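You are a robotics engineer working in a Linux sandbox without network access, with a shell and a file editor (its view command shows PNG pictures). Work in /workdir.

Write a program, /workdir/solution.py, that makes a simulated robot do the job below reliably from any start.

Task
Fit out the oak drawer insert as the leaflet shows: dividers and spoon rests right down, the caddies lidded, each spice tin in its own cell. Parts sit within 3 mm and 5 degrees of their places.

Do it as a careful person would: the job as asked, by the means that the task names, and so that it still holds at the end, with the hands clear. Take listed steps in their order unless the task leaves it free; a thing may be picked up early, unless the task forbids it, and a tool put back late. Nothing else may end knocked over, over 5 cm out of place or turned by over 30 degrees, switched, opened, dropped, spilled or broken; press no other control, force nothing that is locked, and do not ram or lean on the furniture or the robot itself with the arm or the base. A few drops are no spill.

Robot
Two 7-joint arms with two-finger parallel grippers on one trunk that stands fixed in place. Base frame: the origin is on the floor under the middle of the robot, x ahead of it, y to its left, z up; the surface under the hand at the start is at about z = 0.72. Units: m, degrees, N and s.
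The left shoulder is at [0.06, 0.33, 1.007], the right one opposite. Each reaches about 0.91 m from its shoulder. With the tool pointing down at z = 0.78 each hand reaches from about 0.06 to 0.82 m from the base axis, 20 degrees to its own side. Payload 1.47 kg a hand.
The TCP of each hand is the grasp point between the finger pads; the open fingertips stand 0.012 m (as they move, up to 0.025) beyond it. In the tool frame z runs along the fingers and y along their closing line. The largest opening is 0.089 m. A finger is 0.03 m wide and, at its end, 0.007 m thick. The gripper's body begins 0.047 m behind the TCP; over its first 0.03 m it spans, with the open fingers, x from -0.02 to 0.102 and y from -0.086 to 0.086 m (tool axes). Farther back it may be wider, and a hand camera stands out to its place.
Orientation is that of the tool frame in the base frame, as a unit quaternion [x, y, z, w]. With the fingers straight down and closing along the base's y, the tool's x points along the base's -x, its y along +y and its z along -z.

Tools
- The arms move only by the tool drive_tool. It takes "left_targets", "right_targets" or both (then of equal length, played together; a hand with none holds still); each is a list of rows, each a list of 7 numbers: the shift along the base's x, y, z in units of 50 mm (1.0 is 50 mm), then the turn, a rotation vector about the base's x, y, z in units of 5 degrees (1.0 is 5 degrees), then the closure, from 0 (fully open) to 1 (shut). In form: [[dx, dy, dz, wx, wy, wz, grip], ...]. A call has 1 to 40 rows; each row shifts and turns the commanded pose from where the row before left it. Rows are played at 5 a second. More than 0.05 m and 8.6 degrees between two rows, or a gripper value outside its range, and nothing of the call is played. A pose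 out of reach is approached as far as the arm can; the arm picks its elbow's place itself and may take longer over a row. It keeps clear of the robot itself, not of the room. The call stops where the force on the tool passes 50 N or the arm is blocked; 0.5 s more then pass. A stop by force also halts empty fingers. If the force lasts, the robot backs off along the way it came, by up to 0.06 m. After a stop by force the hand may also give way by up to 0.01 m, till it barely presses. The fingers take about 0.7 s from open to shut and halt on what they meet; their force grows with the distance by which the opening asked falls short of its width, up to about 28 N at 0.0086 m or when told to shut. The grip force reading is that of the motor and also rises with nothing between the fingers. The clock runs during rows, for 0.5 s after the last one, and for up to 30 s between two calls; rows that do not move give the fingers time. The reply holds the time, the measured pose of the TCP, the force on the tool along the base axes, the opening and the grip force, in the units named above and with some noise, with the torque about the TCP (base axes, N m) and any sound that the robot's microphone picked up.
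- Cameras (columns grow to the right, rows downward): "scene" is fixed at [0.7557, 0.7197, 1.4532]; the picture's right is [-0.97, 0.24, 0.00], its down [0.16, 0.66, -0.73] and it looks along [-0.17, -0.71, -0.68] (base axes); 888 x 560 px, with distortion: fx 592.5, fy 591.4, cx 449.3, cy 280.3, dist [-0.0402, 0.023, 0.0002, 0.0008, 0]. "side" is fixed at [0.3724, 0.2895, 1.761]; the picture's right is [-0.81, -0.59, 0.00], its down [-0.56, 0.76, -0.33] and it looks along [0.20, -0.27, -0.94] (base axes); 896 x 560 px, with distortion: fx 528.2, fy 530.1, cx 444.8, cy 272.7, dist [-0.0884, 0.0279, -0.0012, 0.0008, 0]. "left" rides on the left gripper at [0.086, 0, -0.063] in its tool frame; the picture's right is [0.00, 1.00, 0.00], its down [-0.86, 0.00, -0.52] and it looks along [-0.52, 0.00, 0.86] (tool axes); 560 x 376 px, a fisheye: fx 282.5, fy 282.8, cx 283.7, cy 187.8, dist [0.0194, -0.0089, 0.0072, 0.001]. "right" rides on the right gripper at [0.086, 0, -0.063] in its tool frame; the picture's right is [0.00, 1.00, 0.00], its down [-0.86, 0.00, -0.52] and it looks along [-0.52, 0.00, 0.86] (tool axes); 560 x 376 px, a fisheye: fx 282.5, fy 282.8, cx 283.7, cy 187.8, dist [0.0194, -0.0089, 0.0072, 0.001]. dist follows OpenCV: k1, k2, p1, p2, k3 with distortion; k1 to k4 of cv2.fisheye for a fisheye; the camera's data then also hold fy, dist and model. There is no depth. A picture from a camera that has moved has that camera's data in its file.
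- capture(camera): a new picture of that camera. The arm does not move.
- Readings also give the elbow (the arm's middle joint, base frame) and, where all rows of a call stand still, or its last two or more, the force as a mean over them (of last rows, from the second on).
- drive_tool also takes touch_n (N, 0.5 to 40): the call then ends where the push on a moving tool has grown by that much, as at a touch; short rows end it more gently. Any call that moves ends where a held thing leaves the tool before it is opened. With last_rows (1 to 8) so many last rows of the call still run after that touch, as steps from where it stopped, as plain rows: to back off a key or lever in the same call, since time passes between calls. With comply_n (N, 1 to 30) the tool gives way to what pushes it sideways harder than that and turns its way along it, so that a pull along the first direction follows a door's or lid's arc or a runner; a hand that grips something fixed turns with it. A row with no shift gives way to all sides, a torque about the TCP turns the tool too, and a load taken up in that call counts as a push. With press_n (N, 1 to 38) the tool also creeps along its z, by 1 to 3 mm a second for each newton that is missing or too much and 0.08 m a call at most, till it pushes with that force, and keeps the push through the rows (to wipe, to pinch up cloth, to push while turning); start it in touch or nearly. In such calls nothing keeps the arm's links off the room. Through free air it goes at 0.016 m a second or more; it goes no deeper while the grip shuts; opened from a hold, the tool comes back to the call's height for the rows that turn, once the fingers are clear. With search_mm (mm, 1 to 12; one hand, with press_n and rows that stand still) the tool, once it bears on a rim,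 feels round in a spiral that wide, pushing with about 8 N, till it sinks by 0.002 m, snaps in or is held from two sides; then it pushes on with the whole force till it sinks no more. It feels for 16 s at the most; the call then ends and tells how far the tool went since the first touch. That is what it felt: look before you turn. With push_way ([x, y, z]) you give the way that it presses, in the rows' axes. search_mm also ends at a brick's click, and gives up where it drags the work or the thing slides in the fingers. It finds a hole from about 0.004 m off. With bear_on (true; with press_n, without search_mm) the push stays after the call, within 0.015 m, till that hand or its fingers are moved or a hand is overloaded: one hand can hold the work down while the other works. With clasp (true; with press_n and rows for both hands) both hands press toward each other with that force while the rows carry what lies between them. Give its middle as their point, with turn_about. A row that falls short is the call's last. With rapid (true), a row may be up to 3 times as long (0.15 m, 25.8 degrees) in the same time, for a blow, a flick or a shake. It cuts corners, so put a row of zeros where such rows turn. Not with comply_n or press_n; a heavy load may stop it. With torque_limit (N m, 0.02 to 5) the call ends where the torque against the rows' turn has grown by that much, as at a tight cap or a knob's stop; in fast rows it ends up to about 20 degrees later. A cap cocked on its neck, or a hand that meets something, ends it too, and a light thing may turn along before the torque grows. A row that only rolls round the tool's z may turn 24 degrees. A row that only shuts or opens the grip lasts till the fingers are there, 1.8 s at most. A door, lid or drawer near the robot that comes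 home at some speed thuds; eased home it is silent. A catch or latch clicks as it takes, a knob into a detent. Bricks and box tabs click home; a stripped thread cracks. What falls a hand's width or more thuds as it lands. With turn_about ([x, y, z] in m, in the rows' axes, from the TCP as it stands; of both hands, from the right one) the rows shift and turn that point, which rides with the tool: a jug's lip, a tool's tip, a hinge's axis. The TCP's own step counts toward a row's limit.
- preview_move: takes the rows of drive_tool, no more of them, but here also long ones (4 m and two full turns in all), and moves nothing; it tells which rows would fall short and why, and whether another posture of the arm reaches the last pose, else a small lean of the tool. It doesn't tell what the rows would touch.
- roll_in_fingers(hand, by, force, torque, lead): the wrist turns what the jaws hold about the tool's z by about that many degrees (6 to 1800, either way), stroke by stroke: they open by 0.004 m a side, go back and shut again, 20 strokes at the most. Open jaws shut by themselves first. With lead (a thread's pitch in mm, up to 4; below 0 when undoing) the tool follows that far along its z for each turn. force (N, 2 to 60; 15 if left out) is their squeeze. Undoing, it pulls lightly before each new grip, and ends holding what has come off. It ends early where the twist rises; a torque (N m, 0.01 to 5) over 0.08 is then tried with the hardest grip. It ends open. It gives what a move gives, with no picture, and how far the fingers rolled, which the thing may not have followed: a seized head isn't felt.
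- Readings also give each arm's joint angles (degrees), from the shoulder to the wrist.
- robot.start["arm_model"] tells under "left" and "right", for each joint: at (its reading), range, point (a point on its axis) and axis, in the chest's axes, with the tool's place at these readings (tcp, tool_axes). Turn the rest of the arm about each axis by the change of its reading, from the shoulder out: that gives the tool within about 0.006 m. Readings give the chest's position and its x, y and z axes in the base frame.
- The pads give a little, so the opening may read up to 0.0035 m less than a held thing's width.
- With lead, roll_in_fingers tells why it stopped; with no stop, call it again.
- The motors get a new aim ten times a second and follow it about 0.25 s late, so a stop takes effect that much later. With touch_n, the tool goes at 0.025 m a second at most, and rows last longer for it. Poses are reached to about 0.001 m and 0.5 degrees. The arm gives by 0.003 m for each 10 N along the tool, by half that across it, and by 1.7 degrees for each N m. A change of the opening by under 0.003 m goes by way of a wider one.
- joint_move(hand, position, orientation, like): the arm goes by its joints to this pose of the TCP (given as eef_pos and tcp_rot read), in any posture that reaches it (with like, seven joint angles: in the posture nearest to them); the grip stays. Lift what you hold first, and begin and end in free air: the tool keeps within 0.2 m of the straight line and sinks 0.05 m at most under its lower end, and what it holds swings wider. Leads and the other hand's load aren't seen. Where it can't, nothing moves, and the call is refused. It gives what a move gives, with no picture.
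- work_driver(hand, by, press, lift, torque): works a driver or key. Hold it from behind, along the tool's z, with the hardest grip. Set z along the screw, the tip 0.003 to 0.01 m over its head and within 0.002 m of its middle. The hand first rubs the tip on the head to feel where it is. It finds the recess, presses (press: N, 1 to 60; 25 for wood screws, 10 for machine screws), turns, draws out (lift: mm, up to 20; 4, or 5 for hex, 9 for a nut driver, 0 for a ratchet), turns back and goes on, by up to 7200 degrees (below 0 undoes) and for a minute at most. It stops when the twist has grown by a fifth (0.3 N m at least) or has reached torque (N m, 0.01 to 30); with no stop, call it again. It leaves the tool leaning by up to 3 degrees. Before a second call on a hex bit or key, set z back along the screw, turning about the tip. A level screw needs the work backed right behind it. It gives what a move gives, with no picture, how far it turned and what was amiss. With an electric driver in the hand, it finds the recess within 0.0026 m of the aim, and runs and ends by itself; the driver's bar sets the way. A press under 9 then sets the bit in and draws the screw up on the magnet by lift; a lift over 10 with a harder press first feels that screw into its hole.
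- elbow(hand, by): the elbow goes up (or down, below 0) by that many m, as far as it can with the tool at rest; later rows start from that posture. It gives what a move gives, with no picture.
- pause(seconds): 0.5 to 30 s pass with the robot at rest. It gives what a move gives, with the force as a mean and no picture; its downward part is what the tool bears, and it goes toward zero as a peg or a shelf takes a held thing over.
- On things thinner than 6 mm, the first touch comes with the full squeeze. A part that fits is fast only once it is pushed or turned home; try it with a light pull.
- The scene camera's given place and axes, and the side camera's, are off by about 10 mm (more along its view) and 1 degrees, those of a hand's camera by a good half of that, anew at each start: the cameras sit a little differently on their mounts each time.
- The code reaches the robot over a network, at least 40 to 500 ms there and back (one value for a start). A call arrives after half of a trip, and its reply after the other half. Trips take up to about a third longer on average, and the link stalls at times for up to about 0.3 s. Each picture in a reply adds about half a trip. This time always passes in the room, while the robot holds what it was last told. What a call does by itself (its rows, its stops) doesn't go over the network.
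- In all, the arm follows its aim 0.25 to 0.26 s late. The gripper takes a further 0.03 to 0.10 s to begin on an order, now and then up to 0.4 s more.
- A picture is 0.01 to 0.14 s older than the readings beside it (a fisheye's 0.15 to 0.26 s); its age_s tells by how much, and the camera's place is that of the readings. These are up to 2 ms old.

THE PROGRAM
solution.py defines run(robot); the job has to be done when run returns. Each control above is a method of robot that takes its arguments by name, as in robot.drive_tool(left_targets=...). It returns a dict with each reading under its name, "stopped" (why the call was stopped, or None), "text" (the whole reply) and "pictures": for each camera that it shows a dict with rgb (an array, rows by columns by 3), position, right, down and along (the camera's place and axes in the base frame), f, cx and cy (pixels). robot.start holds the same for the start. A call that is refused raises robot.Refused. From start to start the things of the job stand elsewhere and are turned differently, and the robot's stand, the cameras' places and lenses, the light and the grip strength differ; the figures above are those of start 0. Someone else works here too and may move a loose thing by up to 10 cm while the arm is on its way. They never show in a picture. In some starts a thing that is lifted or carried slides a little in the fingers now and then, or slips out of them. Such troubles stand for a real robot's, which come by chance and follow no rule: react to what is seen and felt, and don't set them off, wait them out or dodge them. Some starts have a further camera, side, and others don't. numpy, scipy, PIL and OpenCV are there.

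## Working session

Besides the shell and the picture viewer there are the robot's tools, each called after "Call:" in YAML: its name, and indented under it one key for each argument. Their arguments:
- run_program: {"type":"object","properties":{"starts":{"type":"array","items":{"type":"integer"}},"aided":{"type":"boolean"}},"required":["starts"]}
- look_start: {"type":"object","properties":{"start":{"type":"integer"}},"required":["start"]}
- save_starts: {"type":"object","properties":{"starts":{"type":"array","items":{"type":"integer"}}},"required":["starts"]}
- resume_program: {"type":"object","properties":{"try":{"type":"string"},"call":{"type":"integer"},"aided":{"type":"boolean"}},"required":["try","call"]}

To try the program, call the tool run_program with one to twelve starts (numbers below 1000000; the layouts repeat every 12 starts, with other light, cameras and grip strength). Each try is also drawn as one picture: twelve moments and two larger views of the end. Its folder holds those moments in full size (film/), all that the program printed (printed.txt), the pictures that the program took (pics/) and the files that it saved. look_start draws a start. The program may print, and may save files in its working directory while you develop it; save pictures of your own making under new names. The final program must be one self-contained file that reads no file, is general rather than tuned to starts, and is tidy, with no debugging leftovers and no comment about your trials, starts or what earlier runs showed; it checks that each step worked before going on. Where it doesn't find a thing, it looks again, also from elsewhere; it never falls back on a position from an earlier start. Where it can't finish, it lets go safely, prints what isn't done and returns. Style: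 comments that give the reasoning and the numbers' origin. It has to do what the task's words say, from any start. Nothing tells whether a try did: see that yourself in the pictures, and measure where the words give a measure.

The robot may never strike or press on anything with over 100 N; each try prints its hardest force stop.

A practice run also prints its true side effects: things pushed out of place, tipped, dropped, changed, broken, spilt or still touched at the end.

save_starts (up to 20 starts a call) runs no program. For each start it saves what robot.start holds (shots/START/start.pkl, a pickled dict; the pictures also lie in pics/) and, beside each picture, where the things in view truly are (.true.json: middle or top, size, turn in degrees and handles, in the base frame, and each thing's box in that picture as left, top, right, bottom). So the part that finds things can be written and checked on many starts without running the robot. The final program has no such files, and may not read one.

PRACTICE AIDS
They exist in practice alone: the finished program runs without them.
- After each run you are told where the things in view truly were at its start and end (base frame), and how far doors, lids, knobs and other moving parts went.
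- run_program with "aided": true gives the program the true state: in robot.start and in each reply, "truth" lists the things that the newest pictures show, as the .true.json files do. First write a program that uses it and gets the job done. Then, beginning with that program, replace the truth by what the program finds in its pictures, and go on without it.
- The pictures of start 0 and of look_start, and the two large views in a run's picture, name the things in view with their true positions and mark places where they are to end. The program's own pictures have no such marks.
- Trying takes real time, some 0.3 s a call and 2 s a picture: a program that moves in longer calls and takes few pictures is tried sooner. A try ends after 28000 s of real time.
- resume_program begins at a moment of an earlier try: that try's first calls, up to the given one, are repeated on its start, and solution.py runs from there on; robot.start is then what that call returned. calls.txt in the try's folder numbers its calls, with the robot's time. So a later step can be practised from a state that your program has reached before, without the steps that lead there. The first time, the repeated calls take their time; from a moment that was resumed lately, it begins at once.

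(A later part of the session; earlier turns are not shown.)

```bash
cd /workdir && cat src/30_vision.py
```

```text
# ================================================================ seeing

def ramp(value, zero, one):
    return np.clip((value - zero) / (one - zero), 0, 1)


def likeness(rgb):
    """How much each white-balanced colour looks like each stuff, from 0 to 1 (last axis).

    Hue hardly changes with the light: red 4, walnut 19, oak 31, yellow 43, green 121 degrees.
    Oak and yellow both drift up a few degrees with brightness, and so does their border.
    """
    hsv = cv2.cvtColor(rgb.reshape(1, -1, 3), cv2.COLOR_RGB2HSV).reshape(rgb.shape)
    hue, saturation, value = (hsv[..., 0] + 60) % 360 - 60, hsv[..., 1], hsv[..., 2]
    tinted = ramp(saturation, 0.14, 0.3)
    murky = ramp(value, 22, 10)                 # too dark to have a hue
    brown = tinted * ramp(hue, -15, -3)
    pale = ramp(hue, 22.5, 26)
    golden = ramp(hue - 0.025 * value, 32, 35)
    red = brown * ramp(hue, 13, 9) * ramp(value, 50, 75)
    grey = np.maximum(1 - tinted, murky)
    return np.stack([grey, brown * pale * (1 - golden),
                     np.maximum((brown * (1 - pale) - red) * ramp(value, 160, 125), murky), red,
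                     ramp(saturation, 0.1, 0.22) * ramp(hue, 70, 95) * ramp(hue, 180, 155),
                     tinted * golden * ramp(hue, 65, 55) * ramp(value, 45, 70),
                     grey * ramp(value, 135, 95), np.maximum(grey, 0.6), grey], -1)


class View:
    """One picture of a hand's fisheye camera. Its mount is the hand's, which calibrate() refines."""

    def __init__(self, picture, hand):
        axes = np.array([picture[key] for key in ("right", "down", "along")]).T
        self.given = pose(1000 * np.array(picture["position"]), Rotation.from_matrix(axes).as_matrix())
        self.hand = hand
        self.focal = np.array([picture["f"], picture["fy"]])
        self.centre = np.array([picture["cx"], picture["cy"]])
        self.bend = [*np.array(picture["dist"])[::-1], 1]
        self.fingers = Thing(Shape(finger_solids(hand.opening, margin=1.5)), hand.at)
        rgb = cv2.GaussianBlur(np.asarray(picture["rgb"], np.float32), (0, 0), 0.6)
        # The table top and the fingers are grey: they give the white balance.
        some = rgb[::4, ::4].reshape(-1, 3)
        greys = some[(np.ptp(some, axis=1) < 0.22 * some.max(1)) & (np.abs(some.max(1) - 105) < 65)]
        if len(greys) > 300:
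            hand.white = np.median(greys / greys.mean(1, keepdims=True), 0)
        self.rgb = rgb / np.float32(hand.white)

    @property
    def frame(self):
        return self.given @ self.hand.mount_error

    def project(self, points):
        local = apply(inverse(self.frame), points)
        off_axis = np.hypot(local[..., 0], local[..., 1]) + 1e-9
        theta = np.arctan2(off_axis, local[..., 2])
        scale = theta * np.polyval(self.bend, theta ** 2) / off_axis
        return local[..., :2] * scale[..., None] * self.focal + self.centre

    def rays(self, pixels):
        flat = (pixels - self.centre) / self.focal
        theta = bent = np.linalg.norm(flat, axis=-1, keepdims=True)
        for _ in range(4):
            theta = bent / np.polyval(self.bend, theta ** 2)
        return np.concatenate([unit(flat) * np.sin(theta), np.cos(theta)], -1) @ self.frame[:3, :3].T

    def covers(self, pixels):
        """Inside the picture and inside the lens's image circle, which cuts off the corners."""
        return (((pixels > 5) & (pixels < np.array(self.rgb.shape[1::-1]) - 6)).all(-1)
                & (np.linalg.norm((pixels - self.centre) / self.focal, axis=-1) < 1.08))

    def colours(self, pixels):
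        return cv2.remap(self.rgb, np.float32(pixels), None, cv2.INTER_LINEAR, borderMode=cv2.BORDER_REPLICATE)


class Edges:
    """Where a thing's edges should show in a view, and where the picture has such edges near by.

    offsets and quality hold, for each visible edge point, the picture's steps along the edge's
    normal (pixels) and how well the colours on their two sides agree with the model.
    """

    def __init__(self, view, thing, scene, reach):
        self.view = view
        self.predict(thing, [thing, view.fingers] + [t for t in scene if t is not thing and t.at is not None])
        if len(self.points):
            self.measure(int(np.clip(max(reach, 1.3) * np.median(np.linalg.norm(self.gain, axis=1)), 3, 45)))

    def predict(self, thing, scene):
        view, shape, rotation = self.view, thing.shape, thing.at[:3, :3]
        eye = view.frame[:3, 3]
        points = apply(thing.at, shape.points)
        facing = np.einsum("nfk,nk->nf", shape.normals @ rotation.T, unit(eye - points))
        # A face seen at under 3 degrees blurs its two edges into one.
        sharp = (facing > 0).any(1) & ~((facing > 0) & (facing < 0.05)).any(1)
        shown = np.where(shape.smooth, facing.prod(1) < 0, sharp) & view.covers(view.project(points))
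        if not thing.held:              # its foot is lost in its own shadow
            shown &= points[:, 2] > points[:, 2].min() + 0.5
        points, tangents, own = points[shown], shape.tangents[shown] @ rotation.T, shape.edge_stuff[shown]
        pixels = view.project(points)
        motion = (view.project(points[:, None] + 0.01 * np.eye(3)) - pixels[:, None]) / 0.01
        along = np.einsum("nk,nkp->np", tangents, motion)
        across = unit(along[:, ::-1] * [1, -1])
        probes = pixels + np.array([-1.5, 0, 1.5])[:, None, None] * across
        depth, stuff = (a.reshape(3, -1) for a in cast(scene, eye, view.rays(probes.reshape(-1, 2))))
        behind = np.linalg.norm(points - eye, axis=1) - depth
        hidden = (behind[::2] > 6).any(0) & ~shape.smooth[shown] | (behind[1] > np.where(shape.smooth[shown], 4, 0.7))
        keep = (~hidden & (stuff[::2] == own).any(0)
                & (np.linalg.norm(along, axis=1) > 0.2 * np.linalg.norm(motion, axis=(1, 2))))
        self.points, self.pixels, self.across, self.own = points[keep], pixels[keep], across[keep], own[keep]
        self.sides = stuff[::2, keep]
        self.gain = np.einsum("nkp,np->nk", motion[keep], self.across)     # pixels per mm
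        # Bevels and the calibration leave 0.5 mm of doubt, which close up is more than a pixel.
        self.slack = np.hypot(0.8, 0.5 * np.linalg.norm(self.gain, axis=1))
        # Edges within one stuff show by shading alone, and so count for less.
        self.weight = np.where(self.sides[0] != self.sides[1], 1.0, 0.4)

    def measure(self, reach):
        steps = np.arange(-reach - 2, reach + 2.1, 0.5)
        line = self.pixels[:, None] + steps[:, None] * self.across[:, None]
        along = self.across[:, None, ::-1] * [1, -1]
        rgb = sum(self.view.colours(line + s * along) for s in (-1, 0, 1)) / 3
        change = np.linalg.norm(rgb[:, 2:] - rgb[:, :-2], axis=2)
        before, peak, after = change[:, 2:-4], change[:, 3:-3], change[:, 4:-2]
        self.offsets = steps[4:-4] + 0.25 * (before - after) / np.minimum(before + after - 2 * peak, -1e-6)
        # The grain is some 2 grey levels, and shading changes by about 3 percent in a pixel.
        contrast = peak / (2.5 + 0.03 * np.linalg.norm(rgb[:, 4:-4], axis=2))
        self.quality = ramp(contrast, 0.5, 2.0) * ((peak >= before) & (peak > after))
        looks, rows = likeness(rgb), np.arange(len(rgb))
        for stuff, part in zip(self.sides, (slice(None, -8), slice(8, None))):
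            # Something that isn't modelled may lie behind the thing: only its own colour is a must.
            doubt = np.where(stuff == self.own, 0.0, 0.35)[:, None]
            self.quality *= doubt + (1 - doubt) * looks[rows, part, stuff]
        self.offsets[self.quality == 0] = 1e3

    def motion(self, pivot):
        """Pixels along each normal for a shift (mm) and a turn about the pivot (degrees)."""
        return np.hstack([self.gain, np.radians(np.cross(self.points - pivot, self.gain))])

    def match(self, expected, blur):
        """For each point the best step near where it is expected, and how good that is."""
        merit = self.quality * np.exp(-0.5 * ((self.offsets - expected[:, None]) / (blur * self.slack[:, None])) ** 2)
        best = np.arange(len(merit)), merit.argmax(1)
        return self.offsets[best], merit[best]


def edges_of(thing, views, scene, reach):
    return [e for e in (Edges(view, thing, scene, reach) for view in views) if len(e.points) >= 8]


def align(edges, motions, doubt, offset, blurs):
    """The step that brings model edges onto picture edges: least squares, with outliers weighted
    down ever more tightly. doubt (one sigma) holds offset + step near zero where nothing shows."""
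    step, prior = np.zeros(len(doubt)), np.diag(np.asarray(doubt, float) ** -2)
    for blur in blurs:
        matrix, vector = prior.copy(), -prior @ offset
        for e, motion in zip(edges, motions):
            found, merit = e.match(motion @ step, blur)
            weighted = motion.T * (merit * e.weight / max(blur, 1) / e.slack ** 2)
            matrix += weighted @ motion
            vector += weighted @ found
        step = np.linalg.solve(matrix, vector)
    return step


def coarse_step(edges, motions, limits):
    """The best step on a grid within +-limits, for the up to three freedoms with a limit."""
    grid = np.array(list(itertools.product(*(np.linspace(-m, m, 15) if m else [0] for m in limits))), np.float32)
    score = np.zeros(len(grid))
    for e, motion in zip(edges, motions):
        rows = np.arange(0, len(motion), 1 + len(motion) * len(edges) // 700)
        slack = max(1.0, np.median(np.abs(motion) @ limits) / 14)       # half a grid cell, in pixels
        quality = ndimage.gaussian_filter1d(
            ndimage.maximum_filter1d(e.quality[rows], int(2 * slack) + 1), slack) * e.weight[rows, None]
        column = np.rint(2 * grid @ np.float32(motion[rows].T) + quality.shape[1] // 2).astype(int)
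        score += np.pad(quality, ((0, 0), (1, 1)))[np.arange(len(rows)), np.clip(column + 1, 0, quality.shape[1] + 1)].sum(1)
    return grid[score.argmax()].astype(float)


def support(thing, views, scene):
    """The share of the thing's visible edges that the pictures bear out, and how many there are."""
    edges = edges_of(thing, views, scene, 0)
    total = sum(e.weight.sum() for e in edges)
    return sum(e.match(np.zeros(len(e.points)), 1.3)[1] @ e.weight for e in edges) / (total + 5), total


def fit(thing, views, scene, doubt, search=None, axes=np.eye(3)):
    """Move a thing's pose onto its edges in the views, and return its support there.

    doubt and search give shifts and turns along the columns of axes: how uncertain the present
    pose is, and how far to try on a grid first.
    """
    basis = np.kron(np.eye(2), axes)
    moved = np.zeros(6)
    rounds = [(3, (3, 2, 1.5, 1)), (0, (1.5, 1, 0.8, 0.8))]
    if search is not None:
        rounds.insert(0, (max(search[:3]) * 1.4 + np.radians(max(search[3:])) * thing.shape.size.max() / 2, None))
    for reach, blurs in rounds:
        edges = edges_of(thing, views, scene, reach)
        if not edges:
            return 0.0
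        motions = [e.motion(thing.middle) @ basis for e in edges]
        step = align(edges, motions, doubt, moved, blurs) if blurs else coarse_step(edges, motions, np.array(search))
        thing.at = nudged(thing.at, basis @ step, thing.middle)
        moved += step * bool(blurs)
    return support(thing, views, scene)[0]


def calibrate(insert, views, scene, hands):
    """Fit the insert's pose, height included, together with each camera's error on its mount
    (some 5 mm and 0.6 degrees). Views with the hand turned and tilted tell the two apart."""
    doubt = [10, 10, 10, 0.001, 0.001, 10] + [5, 5, 10, 0.6, 0.6, 0.6] * len(hands)
    moved = np.zeros(len(doubt))
    for reach, blurs in ((12, (8, 8, 6, 6, 4, 4)), (6, (4, 3, 3, 2, 2)), (3, (2, 1.5, 1, 1)), (0, (1, 0.8, 0.8))):
        edges, motions = edges_of(insert, views, scene, reach), []
        for e in edges:
            frame = e.view.frame
            own = -e.motion(frame[:3, 3]) @ np.kron(np.eye(2), frame[:3, :3])
            motions.append(np.hstack([e.motion(insert.middle)] + [own * (e.view.hand is h) for h in hands]))
        step = align(edges, motions, doubt, moved, blurs)
        moved += step
        insert.at = nudged(insert.at, step[:6], insert.middle)
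        for hand, change in zip(hands, step[6:].reshape(-1, 6)):
            hand.mount_error = hand.mount_error @ pose(change[:3], turn(*change[3:]))
    return support(insert, views, scene)[0]


PITCH = 2.0                             # mm to a pixel of a plan view


def directions(image, floor):
    """Edge directions as vectors of the doubled angle, of length 1 at a clear edge. Their product
    with a template's is positive for like edges, negative for crossing ones and 0 for grain."""
    image = np.atleast_3d(image)
    dx, dy = (np.atleast_3d(cv2.Sobel(image, cv2.CV_32F, *order, scale=1 / 8)) for order in ((1, 0), (0, 1)))
    xx, yy, xy = (dx * dx).sum(2), (dy * dy).sum(2), (dx * dy).sum(2)
    return np.dstack([xx - yy, 2 * xy]) / (xx + yy + floor ** 2)[..., None]


def plan_grid(low, high):
    return np.stack(np.meshgrid(*(np.arange(a, b + PITCH / 2, PITCH) for a, b in zip(low, high))), -1)


def plan_edges(views, grid, height, stuff, scene):
    """Edges of one stuff on a level plane, as a mean over views: those that truly lie at that
    height fall on one another, all others are smeared by parallax."""
    points = np.dstack([grid, np.full(grid.shape[:2], height)])
    total, count = np.zeros(grid.shape, np.float32), np.full(grid.shape[:2], 0.5, np.float32)
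    for view in views:
        sight = points[::4, ::4] - view.frame[:3, 3]
        clear = (-unit(sight)[..., 2] > 0.55) & view.covers(view.project(points[::4, ::4]))
        depth, _ = cast([view.fingers] + scene, view.frame[:3, 3], unit(sight[clear]))
        clear[clear] = depth > np.linalg.norm(sight[clear], axis=1) - 3
        if not clear.any():
            continue
        window = ndimage.find_objects(clear.astype(int))[0]
        patch = tuple(slice(4 * s.start, 4 * s.stop) for s in window)
        rgb = view.colours(view.project(points[patch]))
        clear = np.kron(clear[window], np.ones((4, 4), np.float32))[:len(rgb), :rgb.shape[1]]
        near_stuff = cv2.dilate(cv2.blur(likeness(rgb)[..., stuff], (2, 2)), np.ones((3, 3)))
        total[patch] += directions(rgb, 3 + 0.06 * np.linalg.norm(rgb, axis=2)) * (near_stuff * clear)[..., None]
        count[patch] += clear
    return cv2.GaussianBlur(total / count[..., None], (0, 0), 0.8)


def proposals(shape, stuff, lie, level, period, views, area, scene):
    """Likely poses (score, pose) of a shape that lies, turned by lie, on a level: its outline from
    above is tried at every place in the area and at every yaw up to its period."""
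    corners = shape.corners @ lie.T
    base = pose([*-corners.mean(0)[:2], level - corners[:, 2].min()], lie)
    radius = PITCH * np.ceil(np.linalg.norm(np.ptp(corners[:, :2], axis=0)) / 2 / PITCH + 3)
    patch = plan_grid([-radius] * 2, [radius] * 2)
    sky = 1e5
    depth, met = cast([Thing(shape, base)], sky * UP, unit(np.c_[patch.reshape(-1, 2), np.full(patch.size // 2, level - sky)]))
    heights = np.where(met == stuff, sky - depth - level, 0).reshape(patch.shape[:2]).astype(np.float32)
    rim = (heights > 0) & (ndimage.minimum_filter(heights, 3) == 0)
    height = np.percentile(heights[rim], 70)
    outline = cv2.GaussianBlur(np.float32(heights > 0.8 * height), (0, 0), 0.6)
    grid = plan_grid(np.array(area[0]) - radius, np.array(area[1]) + radius)
    seen = plan_edges(views, grid, level + height, stuff, scene)
    found = []
    for yaw in spread(0, period, min(8, 290 / radius)):     # a step moves the far end by 5 mm
        spin = cv2.getRotationMatrix2D((radius / PITCH,) * 2, -yaw, 1)
        template = np.float32(directions(cv2.warpAffine(outline, spin, outline.shape), 0.2))
        score = cv2.matchTemplate(seen, template, cv2.TM_CCORR) / np.linalg.norm(template, axis=2).sum()
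        for _ in range(3):
            _, best, _, (column, row) = cv2.minMaxLoc(score)
            found.append((best, pose([*(grid[row, column] + radius), 0], turn(0, 0, yaw)) @ base))
            cv2.circle(score, (column, row), 8, -1, -1)
    return found
```

```bash
cd /workdir && cat src/40_arms.py src/90_debug.py
```

```text
# ================================================================ the arms

WIDEST = 88.9
WRIST, REACH = 247, 712     # the last joint lies 247 mm behind the TCP and gets 725 mm from the shoulder
DOWNWARD = np.diag([1.0, -1.0, -1.0])


class Mishap(Exception):
    """A step didn't work; what it concerns has to be looked at again."""


def attitude(yaw, tilt_x=0.0, tilt_y=0.0):
    """The tool pointing down with its camera toward a bearing, then tilted about the base's x and y."""
    return turn(tilt_x, tilt_y, 0) @ turn(0, 0, yaw) @ DOWNWARD


class Hand:
    def __init__(self, name, side):
        self.name, self.side = name, side
        self.shoulder = np.array([60, 330 * side, 1007.0])
        self.closure, self.parked = 0.0, False
        self.mount_error, self.white = np.eye(4), np.ones(3)

    def read(self, reply):
        def get(key):
            return np.array(reply[f"{self.name}_{key}"])
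        self.at = pose(1000 * get("eef_pos"), Rotation.from_quat(get("tcp_rot")).as_matrix())
        self.opening, self.squeeze = 1000 * float(get("opening")), float(get("finger_force"))
        self.force, self.joints = get("wrist_force"), get("joint angles")

    def arm(self, tool):
        """From the shoulder to the wrist, were the tool at that pose."""
        return tool[:3, 3] - WRIST * tool[:3, 2] - self.shoulder

    def angles(self, tool):
        """Yaw and tilt as attitude() takes them, and how far the yaw is from the arm's own bearing.
        The last joint's stops lie where the camera points at the shoulder, so the yaw is unwrapped
        about that bearing: no turn between two such yaws runs into them."""
        axis = np.cross(-UP, tool[:3, 2])
        tilt = unit(axis) * angle(-UP, tool[:3, 2])
        camera, arm = turn(*-tilt) @ tool[:3, 0], self.arm(tool)
        bearing = np.degrees(np.arctan2(arm[1], arm[0]))
        twist = (np.degrees(np.arctan2(camera[1], camera[0])) - bearing + 180) % 360 - 180
        return np.array([bearing + twist, *tilt[:2]]), twist

    def holds(self, width):
        # The pads give by up to 3.5 mm.
        return self.squeeze > 3 and -4.5 < self.opening - width < 3.5


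class Arms:
    """Both arms behind a few plain moves. All moves start from the measured pose."""

    def __init__(self, robot):
        self.robot = robot
        self.hands = self.left, self.right = Hand("left", 1), Hand("right", -1)
        self.read(robot.start)

    def read(self, reply):
        for hand in self.hands:
            hand.read(reply)
        log_reply(reply)  #D
        return reply["stopped"]

    def play(self, rows, **options):
        """Play rows (mm and degrees) for one or both hands; returns why they were stopped, or None."""
        for first in range(0, max(map(len, rows.values())), 40):
            targets = {f"{hand.name}_targets": [[*map(float, row / np.repeat([50, 5], 3)), hand.closure]
                                                for row in own[first:first + 40]] for hand, own in rows.items()}
            stopped = self.read(self.robot.drive_tool(**targets, **options))
            if stopped:
                return stopped
        return None

    def move(self, targets, step=45, **options):
        """Straight to a pose for each hand, in rows of at most step mm and 8 degrees."""
        swings = {hand: (hand.angles(hand.at)[0], hand.angles(tool)[0]) for hand, tool in targets.items()}
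        count = int(np.ceil(max(1, *(np.linalg.norm(tool[:3, 3] - hand.at[:3, 3]) / step for hand, tool in targets.items()),
                                *(np.abs(b - a).sum() / 8 for a, b in swings.values()))))
        rows = {}
        for hand, tool in targets.items():
            hand.parked = False
            turns = [attitude(*a) for a in np.linspace(*swings[hand], count + 1)]
            rows[hand] = [np.r_[(tool[:3, 3] - hand.at[:3, 3]) / count, turn_vector(b @ a.T)]
                          for a, b in zip(turns, turns[1:])]
        return self.play(rows, **options)

    def errors(self, targets):
        return {hand: np.r_[tool[:3, 3] - hand.at[:3, 3], turn_vector(tool[:3, :3] @ hand.at[:3, :3].T)]
                for hand, tool in targets.items()}

    def settle(self, targets, within, tries=8):
        """Friction in the joints leaves a move 1 to 3 mm short, and a full correction overshoots:
        take up 70 percent of the error until it is within limits (three shifts, three turns)."""
        for _ in range(tries):
            errors = self.errors(targets)
            log("settle", [e.round(2).tolist() for e in errors.values()])  #D
            if all((np.abs(error) < within).all() for error in errors.values()):
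                return True
            if self.play({hand: [0.7 * np.clip(error, -4, 4)] for hand, error in errors.items()}):
                break
        return False

    def go(self, targets, step=45):
        """A move through free air, which has to arrive."""
        stopped = self.move(targets, step)
        if not stopped and any(np.linalg.norm(error[:3]) > 7 for error in self.errors(targets).values()):
            stopped = self.move(targets, step)
        if stopped or any(np.linalg.norm(error[:3]) > 9 for error in self.errors(targets).values()):
            raise Mishap(f"a move didn't arrive ({stopped or 'out of reach'})")

    def open_to(self, hands, opening):
        for hand in hands:
            hand.closure = float(np.clip(1 - opening / WIDEST, 0, 1))
        # The fingers may start 0.5 s late and need 0.7 s for their whole way.
        self.play({hand: [np.zeros(6)] * 4 for hand in hands})

    def look(self, hand):
        # A picture is up to 0.26 s older than the pose given with it: stand still first.
        self.play({hand: [np.zeros(6)]})
        reply = self.robot.capture(camera=hand.name)
        log_picture(reply, hand)  #D
        return View(reply["pictures"][hand.name], hand)

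    def unwind(self, hand, tool):
        """Go to a pose by the joints, elbow up. Left to itself the elbow wanders sideways over
        many moves, where it can meet the wall."""
        bearing = hand.angles(tool)[0][0] - hand.angles(tool)[1]
        self.read(self.robot.joint_move(
            hand=hand.name, position=(tool[:3, 3] / 1000).tolist(),
            orientation=Rotation.from_matrix(tool[:3, :3]).as_quat().tolist(),
            like=[float(-hand.side * bearing), -10, 0, 125, 0, 55, float(hand.side * hand.angles(tool)[1])]))


import time as _time, pickle as _pickle
_LOG = {"t": 0, "n": 0, "f": None, "truth": {}}
np.set_printoptions(suppress=True, linewidth=250, legacy="1.25")
def log(*a):
    if _LOG["f"] is None: _LOG["f"] = open("log.txt", "w")
    print("%6.1f c%d cpu%d" % (_LOG["t"], _LOG["n"], _time.process_time()), *a, file=_LOG["f"], flush=True)
def show(T): return "%.1f %.1f %.1f yaw %.1f tilt %.1f" % (*T[:3, 3], np.degrees(np.arctan2(T[1, 0], T[0, 0])), angle(T[:3, 2], UP))
def delta(A, B): return np.r_[A[:3, 3] - B[:3, 3], turn_vector(A[:3, :3] @ B[:3, :3].T)].round(2).tolist()
def log_reply(r):
    _LOG["n"] += _LOG["t"] > 0 or r["t"] > 0; _LOG["t"] = r["t"]
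    snd = [l for l in r["text"].split("\n") if "sound" in l.lower() or "thud" in l or "heard" in l]
    log("  >", *["%s %s o%.1f/%.0f F%s j%s" % (h[0], (1000 * np.array(r[h + "_eef_pos"])).round(1).tolist(), 1000 * r[h + "_opening"], r[h + "_finger_force"], np.round(r[h + "_wrist_force"]).astype(int).tolist(), np.round(r[h + "_joint angles"]).astype(int)[[2, 5, 6]].tolist()) for h in ("left", "right")], r["stopped"] or "", snd or "")
def log_picture(r, hand):
    _LOG["n"] += 1
    with open("pics.pkl", "ab") as f:
        _pickle.dump(dict(n=_LOG["n"], hand=hand.name, at=hand.at, opening=hand.opening, mount=hand.mount_error, truth=r.get("truth"), scene=[(t.name, t.at) for t in _LOG["job"].scene()], table=_LOG["job"].table), f)
    for t in r.get("truth") or []:
        key = (t["name"], tuple(t["centre"]), t["yaw"], t["tilt"])
        if key not in _LOG["truth"]: _LOG["truth"][key] = 1; log("  truth", *key)
_init = Job.__init__
def _hook(self, robot): _LOG["job"] = self; _init(self, robot)
Job.__init__ = _hook
```

```bash
cd /workdir && cat src/50_job.py
```

```text
# ================================================================ the job

SEEN = 0.4              # support above which a fit is believed; false fits stay under about 0.35
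SAFE = 150              # mm over the table at which an empty hand travels: the lids' knobs end at 90
GAP, RELEASE = 5, 2.5   # mm between each pad and a part on the way in, and on letting go
SQUEEZE = 10            # the grip is at its hardest when asked for 8.6 mm less than the width
BENCH = ((240, -570), (860, 490))       # the part of the table that the hands can reach


class Part(Thing):
    def __init__(self, kind):
        super().__init__(kind.shape, None, kind.name)
        self.kind = kind
        self.seat = None                # its pose in the insert, once it is there


Plan = collections.namedtuple("Plan", "cost holds width picks place")


class Job:
    def __init__(self, robot):
        self.arms = Arms(robot)
        self.table = 720.0              # as given; calibrate() measures it
        self.insert = Part(INSERT)
        self.parts = [Part(kind) for kind, _ in LEAFLET]
        self.filled = {}                # step of the leaflet: the part that fills its place
        self.racks = []

    # ------------------------------------------------------------ getting about

    def scene(self, *without):
        return [t for t in [self.insert] + self.parts if t.at is not None and t not in without]

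    def lifted(self, tool, height):
        """The tool's pose raised, if need be, till all of the hand is that high over the table."""
        return raised(tool, max(0, self.table + height - apply(tool, hand_points(WIDEST / 2))[:, 2].min()))

    def travel(self, targets):
        """Take empty hands up, across and down, with the other one out of the way."""
        for hand in self.arms.hands:
            if hand not in targets:
                self.park(hand)
        self.rise(targets)
        over = {hand: self.lifted(tool, SAFE - 30) for hand, tool in targets.items()}
        self.arms.go(over)
        if any(over[hand][2, 3] > tool[2, 3] + 1 for hand, tool in targets.items()):
            self.arms.go(targets, 25)

    def rise(self, hands):
        if any(self.lifted(hand.at, SAFE - 40)[2, 3] > hand.at[2, 3] for hand in hands):
            self.arms.move({hand: self.lifted(hand.at, SAFE - 30) for hand in hands}, 25)

    def park(self, hand):
        if not hand.parked:
            self.rise([hand])
            self.arms.unwind(hand, pose((400, 340 * hand.side, self.table + 250), attitude(0)))
            hand.parked = True

    def view_from(self, hand, x, y, height, yaw, tilt_x, tilt_y):
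        self.travel({hand: pose((x, y, self.table + height), attitude(yaw, tilt_x, tilt_y))})
        return self.arms.look(hand)

    def survey(self):
        """Pictures of the whole bench, each hand over its own half. The camera looks 31 degrees
        back toward the fingers, so a tool tilted outward by nearly that looks straight down."""
        stations = [(420, 330, 210, 0, 0, -20), (580, 390, 190, 0, 0, -25), (720, 350, 190, 0, 0, -30),
                    (720, 180, 190, 0, 0, -30), (690, 30, 190, 0, -10, -30), (560, 190, 190, 0, 0, -25),
                    (540, 20, 210, 0, 0, -25), (450, 120, 170, 0, 0, -10)]
        return [self.view_from(hand, x, y * hand.side, height, yaw, tilt_x * hand.side, tilt_y)
                for hand in self.arms.hands for x, y, height, yaw, tilt_x, tilt_y in stations]

    def views_round_insert(self):
        """Near views of the insert with the hands turned and tilted every way, for calibrate()."""
        x, y, _ = self.insert.middle
        stations = [(0, 150, 150, -100, -20, 0), (20, 70, 140, -125, 0, 0), (-20, 140, 130, 0, 0, -10),
                    (0, 120, 150, 90, 0, 0), (0, 190, 140, 100, 20, 0)]
        return [self.view_from(hand, x + dx, y + dy * hand.side, height, yaw * hand.side, tilt_x * hand.side, tilt_y)
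                for hand in self.arms.hands[::-1] for dx, dy, height, yaw, tilt_x, tilt_y in stations]

    def views_about(self, spot):
        """Views down on a spot from around it, by the nearer hand."""
        hand = self.arms.left if spot[1] > 0 else self.arms.right
        x, y = np.clip(spot[:2], (400, -440), (760, 420))
        return [self.view_from(hand, x + dx, y + dy, 180, 0, tilt_x, -25)
                for dx, dy, tilt_x in ((-110, 0, 0), (-50, 60, -10), (-50, -60, 10), (-10, 0, 0))]

    # ------------------------------------------------------------ finding things

    def overlaps(self, part):
        """Whether points 2 mm inside a part lie within something else."""
        core = apply(part.at, part.shape.points - 2 * part.shape.normals.sum(1))
        return any((other.distance(core) < -0.5).mean() > 0.02 for other in self.scene(part))

    def find(self, kind, views, area=BENCH):
        """Look for all parts of a kind whose whereabouts are unknown, best evidence first."""
        missing = [p for p in [self.insert] + self.parts if p.kind is kind and p.at is None]
        if not missing:
            return
        # The dividers stand in racks, 5 mm over the table.
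        level = self.table + 5 * (kind in (LONG, CROSS))
        lie, period = kind.lies[0]
        tried, candidates = [], []
        for _, at in sorted(proposals(kind.shape, kind.stuff, lie, level, period, views, area, self.scene()),
                            key=lambda proposal: -proposal[0]):
            if len(tried) < 4 * len(missing) + 2 and not any(
                    np.linalg.norm(at[:3, 3] - other[:3, 3]) < 12
                    and (period < 90 or abs(np.sin(np.radians(angle(at[:3, 0], other[:3, 0]) * 180 / period))) < 0.4)
                    for other in tried):
                tried.append(at)
                trial = Thing(kind.shape, at)
                candidates.append((fit(trial, views, self.scene(), (5, 5, 1, 0.01, 0.01, 5)), trial.at))
        for score, at in sorted(candidates, key=lambda candidate: -candidate[0]):
            log("candidate", kind.name, round(score, 2), show(at))  #D
            if missing and score > SEEN:
                missing[0].at = at
                if self.overlaps(missing[0]):
                    missing[0].at = None
                else:
                    missing.pop(0)

    def find_all(self, views):
        for kind in dict.fromkeys(kind for kind, _ in LEAFLET):
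            self.find(kind, views)

    def take_stock(self):
        """Find the insert, calibrate the cameras on it, and find the parts."""
        for hand in self.arms.hands:
            self.park(hand)
        views = self.survey()
        _, self.insert.at = max(proposals(INSERT.shape, OAK, np.eye(3), self.table, 180, views, BENCH, []),
                                key=lambda proposal: proposal[0])
        views += self.views_round_insert()
        calibrate(self.insert, views, [], self.arms.hands)
        # Its outline is the same either way round; the grooves and the channel aren't.
        either = [Thing(INSERT.shape, self.insert.at @ pose(rotation=turn(0, 0, yaw))) for yaw in (0, 180)]
        self.insert.at = max(either, key=lambda way: support(way, views, [])[0]).at
        if calibrate(self.insert, views, [], self.arms.hands) < SEEN:
            raise Mishap("the insert isn't to be seen")
        self.table = self.insert.at[2, 3]
        log("insert", show(self.insert.at), [np.r_[h.mount_error[:3, 3], turn_vector(h.mount_error[:3, :3])].round(2) for h in self.arms.hands])  #D
        self.find_all(views)
        for part in self.scene():
            if part.kind in (LONG, CROSS):
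                rack = box(OAK, 0.9 * part.shape.size[0], 34, (self.table - part.at[2, 3], 10))
                self.racks.append(Thing(Shape([rack]), part.at))

    def move_insert(self, at):
        self.insert.at = at
        for part in self.parts:
            if part.seat is not None:
                part.at = at @ part.seat

    def check_insert(self, views):
        """Refine the insert's pose in new views; it is loose and may have been pushed."""
        trial = Thing(INSERT.shape, self.insert.at)
        score = fit(trial, views, self.scene(self.insert), (1, 1, 0.01, 0.01, 0.01, 0.3))
        log("insert fit", round(score, 2), delta(trial.at, self.insert.at))  #D
        if score < SEEN:
            raise Mishap("the insert isn't where it was")
        self.move_insert(trial.at)

    # ------------------------------------------------------------ choosing a grip

    def clearance(self, tools, opening, part):
        """For each tool pose, the hand's distance from all but the part (up to 8 mm)."""
        points = np.stack([apply(tool, hand_points(opening)) for tool in tools])
        distance = np.minimum(points[..., 2] - self.table, 8)
        # Beyond the kit stand things that aren't modelled (the leaflet, the wall): the hand keeps
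        # within a funnel that opens upward from 50 mm outside the outermost parts' middles.
        spots = np.array([t.at[:2, 3] for t in self.scene() + self.racks])
        outside = np.maximum(points[..., :2] - spots.max(0), spots.min(0) - [200, 0] - points[..., :2]).max(2)
        distance = np.minimum(distance, 50 + 0.4 * (points[..., 2] - self.table) - outside)
        low = points[..., 2] < self.table + 110
        points, nearest = points[low], distance[low]
        for thing in self.scene(part) + self.racks:
            local = apply(inverse(thing.at), points)
            near = np.flatnonzero((np.abs(local - thing.shape.middle) < thing.shape.size / 2 + 8).all(1))
            for some in np.array_split(near, len(near) // 20000 + 1):
                nearest[some] = np.minimum(nearest[some], thing.shape.distance(local[some]))
        distance[low] = nearest
        return distance.min(1)

    def strain(self, hand, tool):
        """How awkward a pose is for an arm; inf where it is out of reach, now or 70 mm higher."""
        reach = max(np.linalg.norm(hand.arm(tool) + lift * UP) for lift in (0, 70))
        twist, tilt = abs(hand.angles(tool)[1]), angle(tool[:3, 2], -UP)
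        if reach > REACH or twist > 135 or tilt > 52:
            return np.inf
        return (max(0, reach - 660) / 25) ** 2 + (twist / 100) ** 4 + (tilt / 25) ** 2

    def pose_costs(self, hand, tools, opening, part):
        costs = np.array([self.strain(hand, tool) for tool in tools])
        usable = np.flatnonzero(np.isfinite(costs))
        if len(usable):
            room = self.clearance([tools[i] for i in usable], opening, part)
            costs[usable] += np.where(room > 1, 12 / np.maximum(room, 1), np.inf)
        return costs

    def plan(self, part, place):
        """The easiest hand and grip that suit both where the part is and its place, or None."""
        if part.kind is LONG:
            return self.plan_two_hands(part, place)
        plans, symmetries = [], part.kind.symmetries
        for hand, grip in itertools.product(self.arms.hands, part.kind.grips):
            if angle(place[:3, :3] @ grip.tool[:3, 2], -UP) > 52:
                continue
            picks = self.pose_costs(hand, [part.at @ s @ grip.tool for s in symmetries], grip.width + 2 * GAP, part)
            if np.isinf(picks.min()):
                continue
            puts = self.pose_costs(hand, [place @ s @ grip.tool for s in symmetries], grip.width + 2 * RELEASE, part)
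            for i, j in itertools.product(np.flatnonzero(np.isfinite(picks)), np.flatnonzero(np.isfinite(puts))):
                end = place @ symmetries[j] @ symmetries[i].T
                # Of equal ways, the one that turns the part least.
                cost = picks[i] + puts[j] + 60 / min(grip.contact, 20) + angle(end[:3, 0], part.at[:3, 0]) / 60
                hold = symmetries[i] @ grip.tool
                plans.append(Plan(cost, {hand: hold}, grip.width, {hand: part.at @ hold}, end))
        return min(plans, key=lambda plan: plan.cost, default=None)

    def plan_two_hands(self, part, place):
        """A long divider goes in both hands, which sets each end as well as one hand sets a small
        part. Cameras face inward. For reach the wrists swing outward, and where that isn't enough
        the divider is leaned toward the robot about its foot, as far as the rack's play allows."""
        plans = []
        toward_left = np.sign(part.at[1, 0])
        for swing, lean in itertools.product((10, 15, 20, 25, 30), (0, 2, 4, 5, 6, 7, 8)):
            holds = {}
            for hand in self.arms.hands:
                end = hand.side * toward_left
                holds[hand] = LONG.grip((0, 0, 90 - 90 * end), 8, np.array([158 * end, 0, 33]), swing).tool
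            leaned = part.at @ pose(rotation=turn(-lean * toward_left, 0, 0))
            picks = {hand: leaned @ hold for hand, hold in holds.items()}
            cost = 2 * lean + sum(self.pose_costs(hand, [picks[hand]], 8 + 2 * GAP, part)[0]
                              + self.pose_costs(hand, [place @ hold], 8 + 2 * RELEASE, part)[0]
                              for hand, hold in holds.items())
            if np.isfinite(cost):
                plans.append(Plan(cost, holds, 8, picks, place))
        return min(plans, key=lambda plan: plan.cost, default=None)

    # ------------------------------------------------------------ handling a part

    def top_under(self, points, part):
        """Height of the highest thing within 12 mm of the verticals through some points."""
        top = self.table
        for thing in self.scene(part) + self.racks:
            corners = apply(thing.at, thing.shape.corners)
            outline = cv2.convexHull(np.float32(corners[:, :2]))
            if any(cv2.pointPolygonTest(outline, (float(x), float(y)), True) > -12 for x, y in points[:, :2]):
                top = max(top, corners[:, 2].max())
        return top

    def approach(self, part, place):
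        """Bring the open fingers to just above a part and look at it once more from there."""
        for _ in range(3):
            plan = self.plan(part, place)
            if plan is None:
                raise Mishap(f"no grip suits the {part.name}")
            log("plan", part.name, round(plan.cost, 1), {h.name: (h.angles(t)[0].round(), round(np.linalg.norm(h.arm(t))), plan.holds[h][:3, 3].round()) for h, t in plan.picks.items()})  #D
            top = apply(part.at, part.shape.corners)[:, 2].max() - self.table
            for hand in plan.holds:
                hand.closure = 0.0 if part.kind in (LONG, CROSS) else float(max(0, 1 - (plan.width + 40) / WIDEST))
            self.travel({hand: self.lifted(tool, max(top, 60) + 12) for hand, tool in plan.picks.items()})
            believed = part.at
            views = [self.arms.look(hand) for hand in plan.holds]
            score = fit(part, views, self.scene(), (3, 3, 0.3, 0.01, 0.01, 3), (6, 6, 0, 0, 0, 6 * (part.kind is not LONG)))
            log("pick fit", round(score, 2), delta(part.at, believed))  #D
            if score < SEEN:
                raise Mishap(f"the {part.name} isn't where it was")
            if np.abs(apply(part.at, part.shape.corners) - apply(believed, part.shape.corners)).max() < 4:
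                return plan._replace(picks={h: part.at @ inverse(believed) @ t for h, t in plan.picks.items()})
        raise Mishap(f"the {part.name} keeps moving")

    def pick(self, part, plan):
        """Close on the part; returns each tool's pose in the part's frame."""
        arms, hands = self.arms, list(plan.holds)
        arms.open_to(hands, plan.width + 2 * GAP)
        top = apply(part.at, part.shape.corners)[:, 2].max() - self.table
        above = {hand: self.lifted(tool, top + 3) for hand, tool in plan.picks.items()}
        if arms.move(above, 5, touch_n=5):
            raise Mishap(f"the fingers met something over the {part.name}")
        arms.settle(above, (1.2, 1.2, 2, 1, 1, 1), 4)
        if arms.move(plan.picks, 4, touch_n=5):
            raise Mishap(f"the fingers met something beside the {part.name}")
        arms.settle(plan.picks, (1, 1, 0.8, 1, 1, 1), 4)
        holds = {}
        for hand in hands:
            # The pads centre the part and square it up; only errors within their plane remain.
            error = inverse(plan.picks[hand]) @ hand.at
            holds[hand] = plan.holds[hand] @ pose(error[:3, 3] * [1, 0, 1], turn(0, turn_vector(error[:3, :3])[1], 0))
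        arms.open_to(hands, plan.width - SQUEEZE)
        self.check_hold(part, hands, plan.width)
        self.follow(part, holds)
        return holds

    def check_hold(self, part, hands, width):
        if not all(hand.holds(width) for hand in hands):
            raise Mishap(f"the {part.name} isn't in the fingers")

    def carry(self, part, holds, width, at, step=25):
        """Move a held part to a pose."""
        try:
            self.arms.go({hand: at @ hold for hand, hold in holds.items()}, step)
        finally:
            self.follow(part, holds)
        self.check_hold(part, holds, width)

    def follow(self, part, holds):
        """The held part's pose from the hands'. Of two hands, their places say more than their turns."""
        pads = 20 * np.vstack([np.eye(3), -np.eye(3)])
        own = np.vstack([apply(hold, pads) for hold in holds.values()])
        there = np.vstack([apply(hand.at, pads) for hand in holds])
        rotation = Rotation.align_vectors(there - there.mean(0), own - own.mean(0))[0].as_matrix()
        part.at = pose(there.mean(0) - rotation @ own.mean(0), rotation)

    def witness(self, part, holder):
        """A view of a held cross divider's face by the other hand, from 300 mm off and 50 degrees from above."""
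        (hand,) = set(self.arms.hands) - {holder}
        out = unit(part.at[:3, 1] * [1, 1, 0] * np.sign(part.at[1, 1]) * hand.side)
        rotation = attitude(np.degrees(np.arctan2(out[1], out[0])), *20 * np.cross(UP, out)[:2])
        tool = pose(part.middle + 130 * out + 160 * UP, rotation)
        self.arms.go({hand: tool})
        view = self.arms.look(hand)
        self.arms.go({hand: pose(80 * out) @ tool})
        return view

    def look_in_hand(self, part, holds, place):
        """Measure how the part now lies in the fingers, and where its place is, in one picture."""
        views = [self.arms.look(hand) for hand in holds]
        self.follow(part, holds)
        if part.kind is not LONG:
            (hand,), believed = holds, part.at
            if part.kind is CROSS:
                views.append(self.witness(part, hand))
            score = fit(part, views[-1:], self.scene(), (3, 0.1, 3, 0.1, 3, 3 if part.kind is LID else 0.1),
                        (5, 0, 5, 0, 6, 0), hand.at[:3, :3])
            log("hand fit", round(score, 2), (np.reshape(delta(part.at @ pose(part.shape.middle), believed @ pose(part.shape.middle)), (2, 3)) @ hand.at[:3, :3]).round(2).ravel())  #D
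            if score < SEEN:
                raise Mishap(f"the {part.name} isn't to be seen in the fingers")
            holds[hand] = inverse(part.at) @ believed @ holds[hand]
        before = self.insert.at
        self.check_insert(views)
        return self.insert.at @ inverse(before) @ place

    def lower(self, part, holds, width, place, depth):
        """Put a held part down into a place that is depth deep; returns how far short it stopped."""
        arms = self.arms
        self.carry(part, holds, width, raised(place, depth + 4), 5)
        mouth = {hand: raised(place, depth + 3) @ hold for hand, hold in holds.items()}
        # The tightest places leave 0.5 mm a side and 1.5 mm of chamfer; 0.25 degrees is 0.45 mm at a cross divider's end.
        arms.settle(mouth, (0.5, 0.5, 1.5, 0.6, 0.6, 0.25 if part.kind is CROSS else 0.6), 10)
        self.check_hold(part, holds, width)
        for force in (8, 12):
            stopped = arms.move({hand: raised(place, -3) @ hold for hand, hold in holds.items()}, 3, touch_n=force)
            self.follow(part, holds)
            short = max((hand.at @ inverse(hold))[2, 3] for hand, hold in holds.items()) - place[2, 3]
            log("lowered", stopped, round(short, 2), [(h.force, delta(h.at @ inverse(hold), place)) for h, hold in holds.items()])  #D
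            if short < 1:
                break
        return short

    def fit_part(self, part, seat):
        """Take a part from where it is to a place given in the insert's frame."""
        arms = self.arms
        plan = self.approach(part, self.insert.at @ seat)
        holds, place = self.pick(part, plan), plan.place
        depth = PLUG if part.kind is LID else RIM - seat[2, 3]
        path = np.vstack([apply(at, part.shape.corners) for at in (part.at, place)]).reshape(2, -1, 3)
        swept = np.vstack(np.linspace(*path, 30))
        height = max(self.top_under(swept, part), self.table + 62, place[2, 3] + depth) + 10
        self.carry(part, holds, plan.width, raised(part.at, height - part.at[2, 3]), 12)
        self.carry(part, holds, plan.width, raised(place, height - place[2, 3]))
        for _ in range(3):
            place = self.look_in_hand(part, holds, place)
            if self.lower(part, holds, plan.width, place, depth) < 2:
                break
            self.carry(part, holds, plan.width, raised(place, depth + 12), 8)
        else:
            raise Mishap(f"the {part.name} doesn't go down")
        arms.open_to(holds, plan.width + 2 * RELEASE)
        arms.move({hand: self.lifted(hand.at, 105) for hand in holds}, 10)
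        arms.open_to(holds, WIDEST)
        part.at = place
        views = [arms.look(hand) for hand in holds]
        score = fit(part, views, self.scene(), (1, 1, 1, 0.5, 0.5, 1))
        log("seat fit", round(score, 2), delta(part.at, place))  #D
        part.seat = inverse(self.insert.at) @ part.at

    def run(self):
        self.take_stock()
        for step, (kind, seat) in enumerate(LEAFLET):
            if kind is LID:
                caddy = min((p for p in self.parts if p.kind is CADDY), key=lambda p: np.linalg.norm(p.seat[:2, 3] - seat[:2, 3]))
                seat = pose([*caddy.seat[:2, 3], seat[2, 3]], turn(0, 0, np.degrees(np.arctan2(caddy.seat[1, 0], caddy.seat[0, 0]))))
            for attempt in range(3):
                free = [p for p in self.parts if p.kind is kind and p.seat is None and p.at is not None]
                if not free:
                    self.find(kind, self.survey())
                    continue
                part = min(free, key=lambda p: np.linalg.norm(p.middle[:2] - (300, 0)))
                try:
                    log("==== step", step, kind.name)  #D
                    self.fit_part(part, seat)
                    break
                except Mishap as mishap:
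                    print(step, mishap)
                    for h in self.arms.hands:  #D
                        if not h.parked: self.arms.look(h)  #D
                    log("MISHAP", mishap)  #D
                    spot, part.at = part.middle, None
                    self.arms.open_to(self.arms.hands, WIDEST)
                    self.find(kind, self.views_about(spot))
            else:
                print("not done:", kind.name)
                if kind in (LONG, CROSS, CADDY):
                    break
        for hand in self.arms.hands:
            self.park(hand)


def run(robot):
    Job(robot).run()
```

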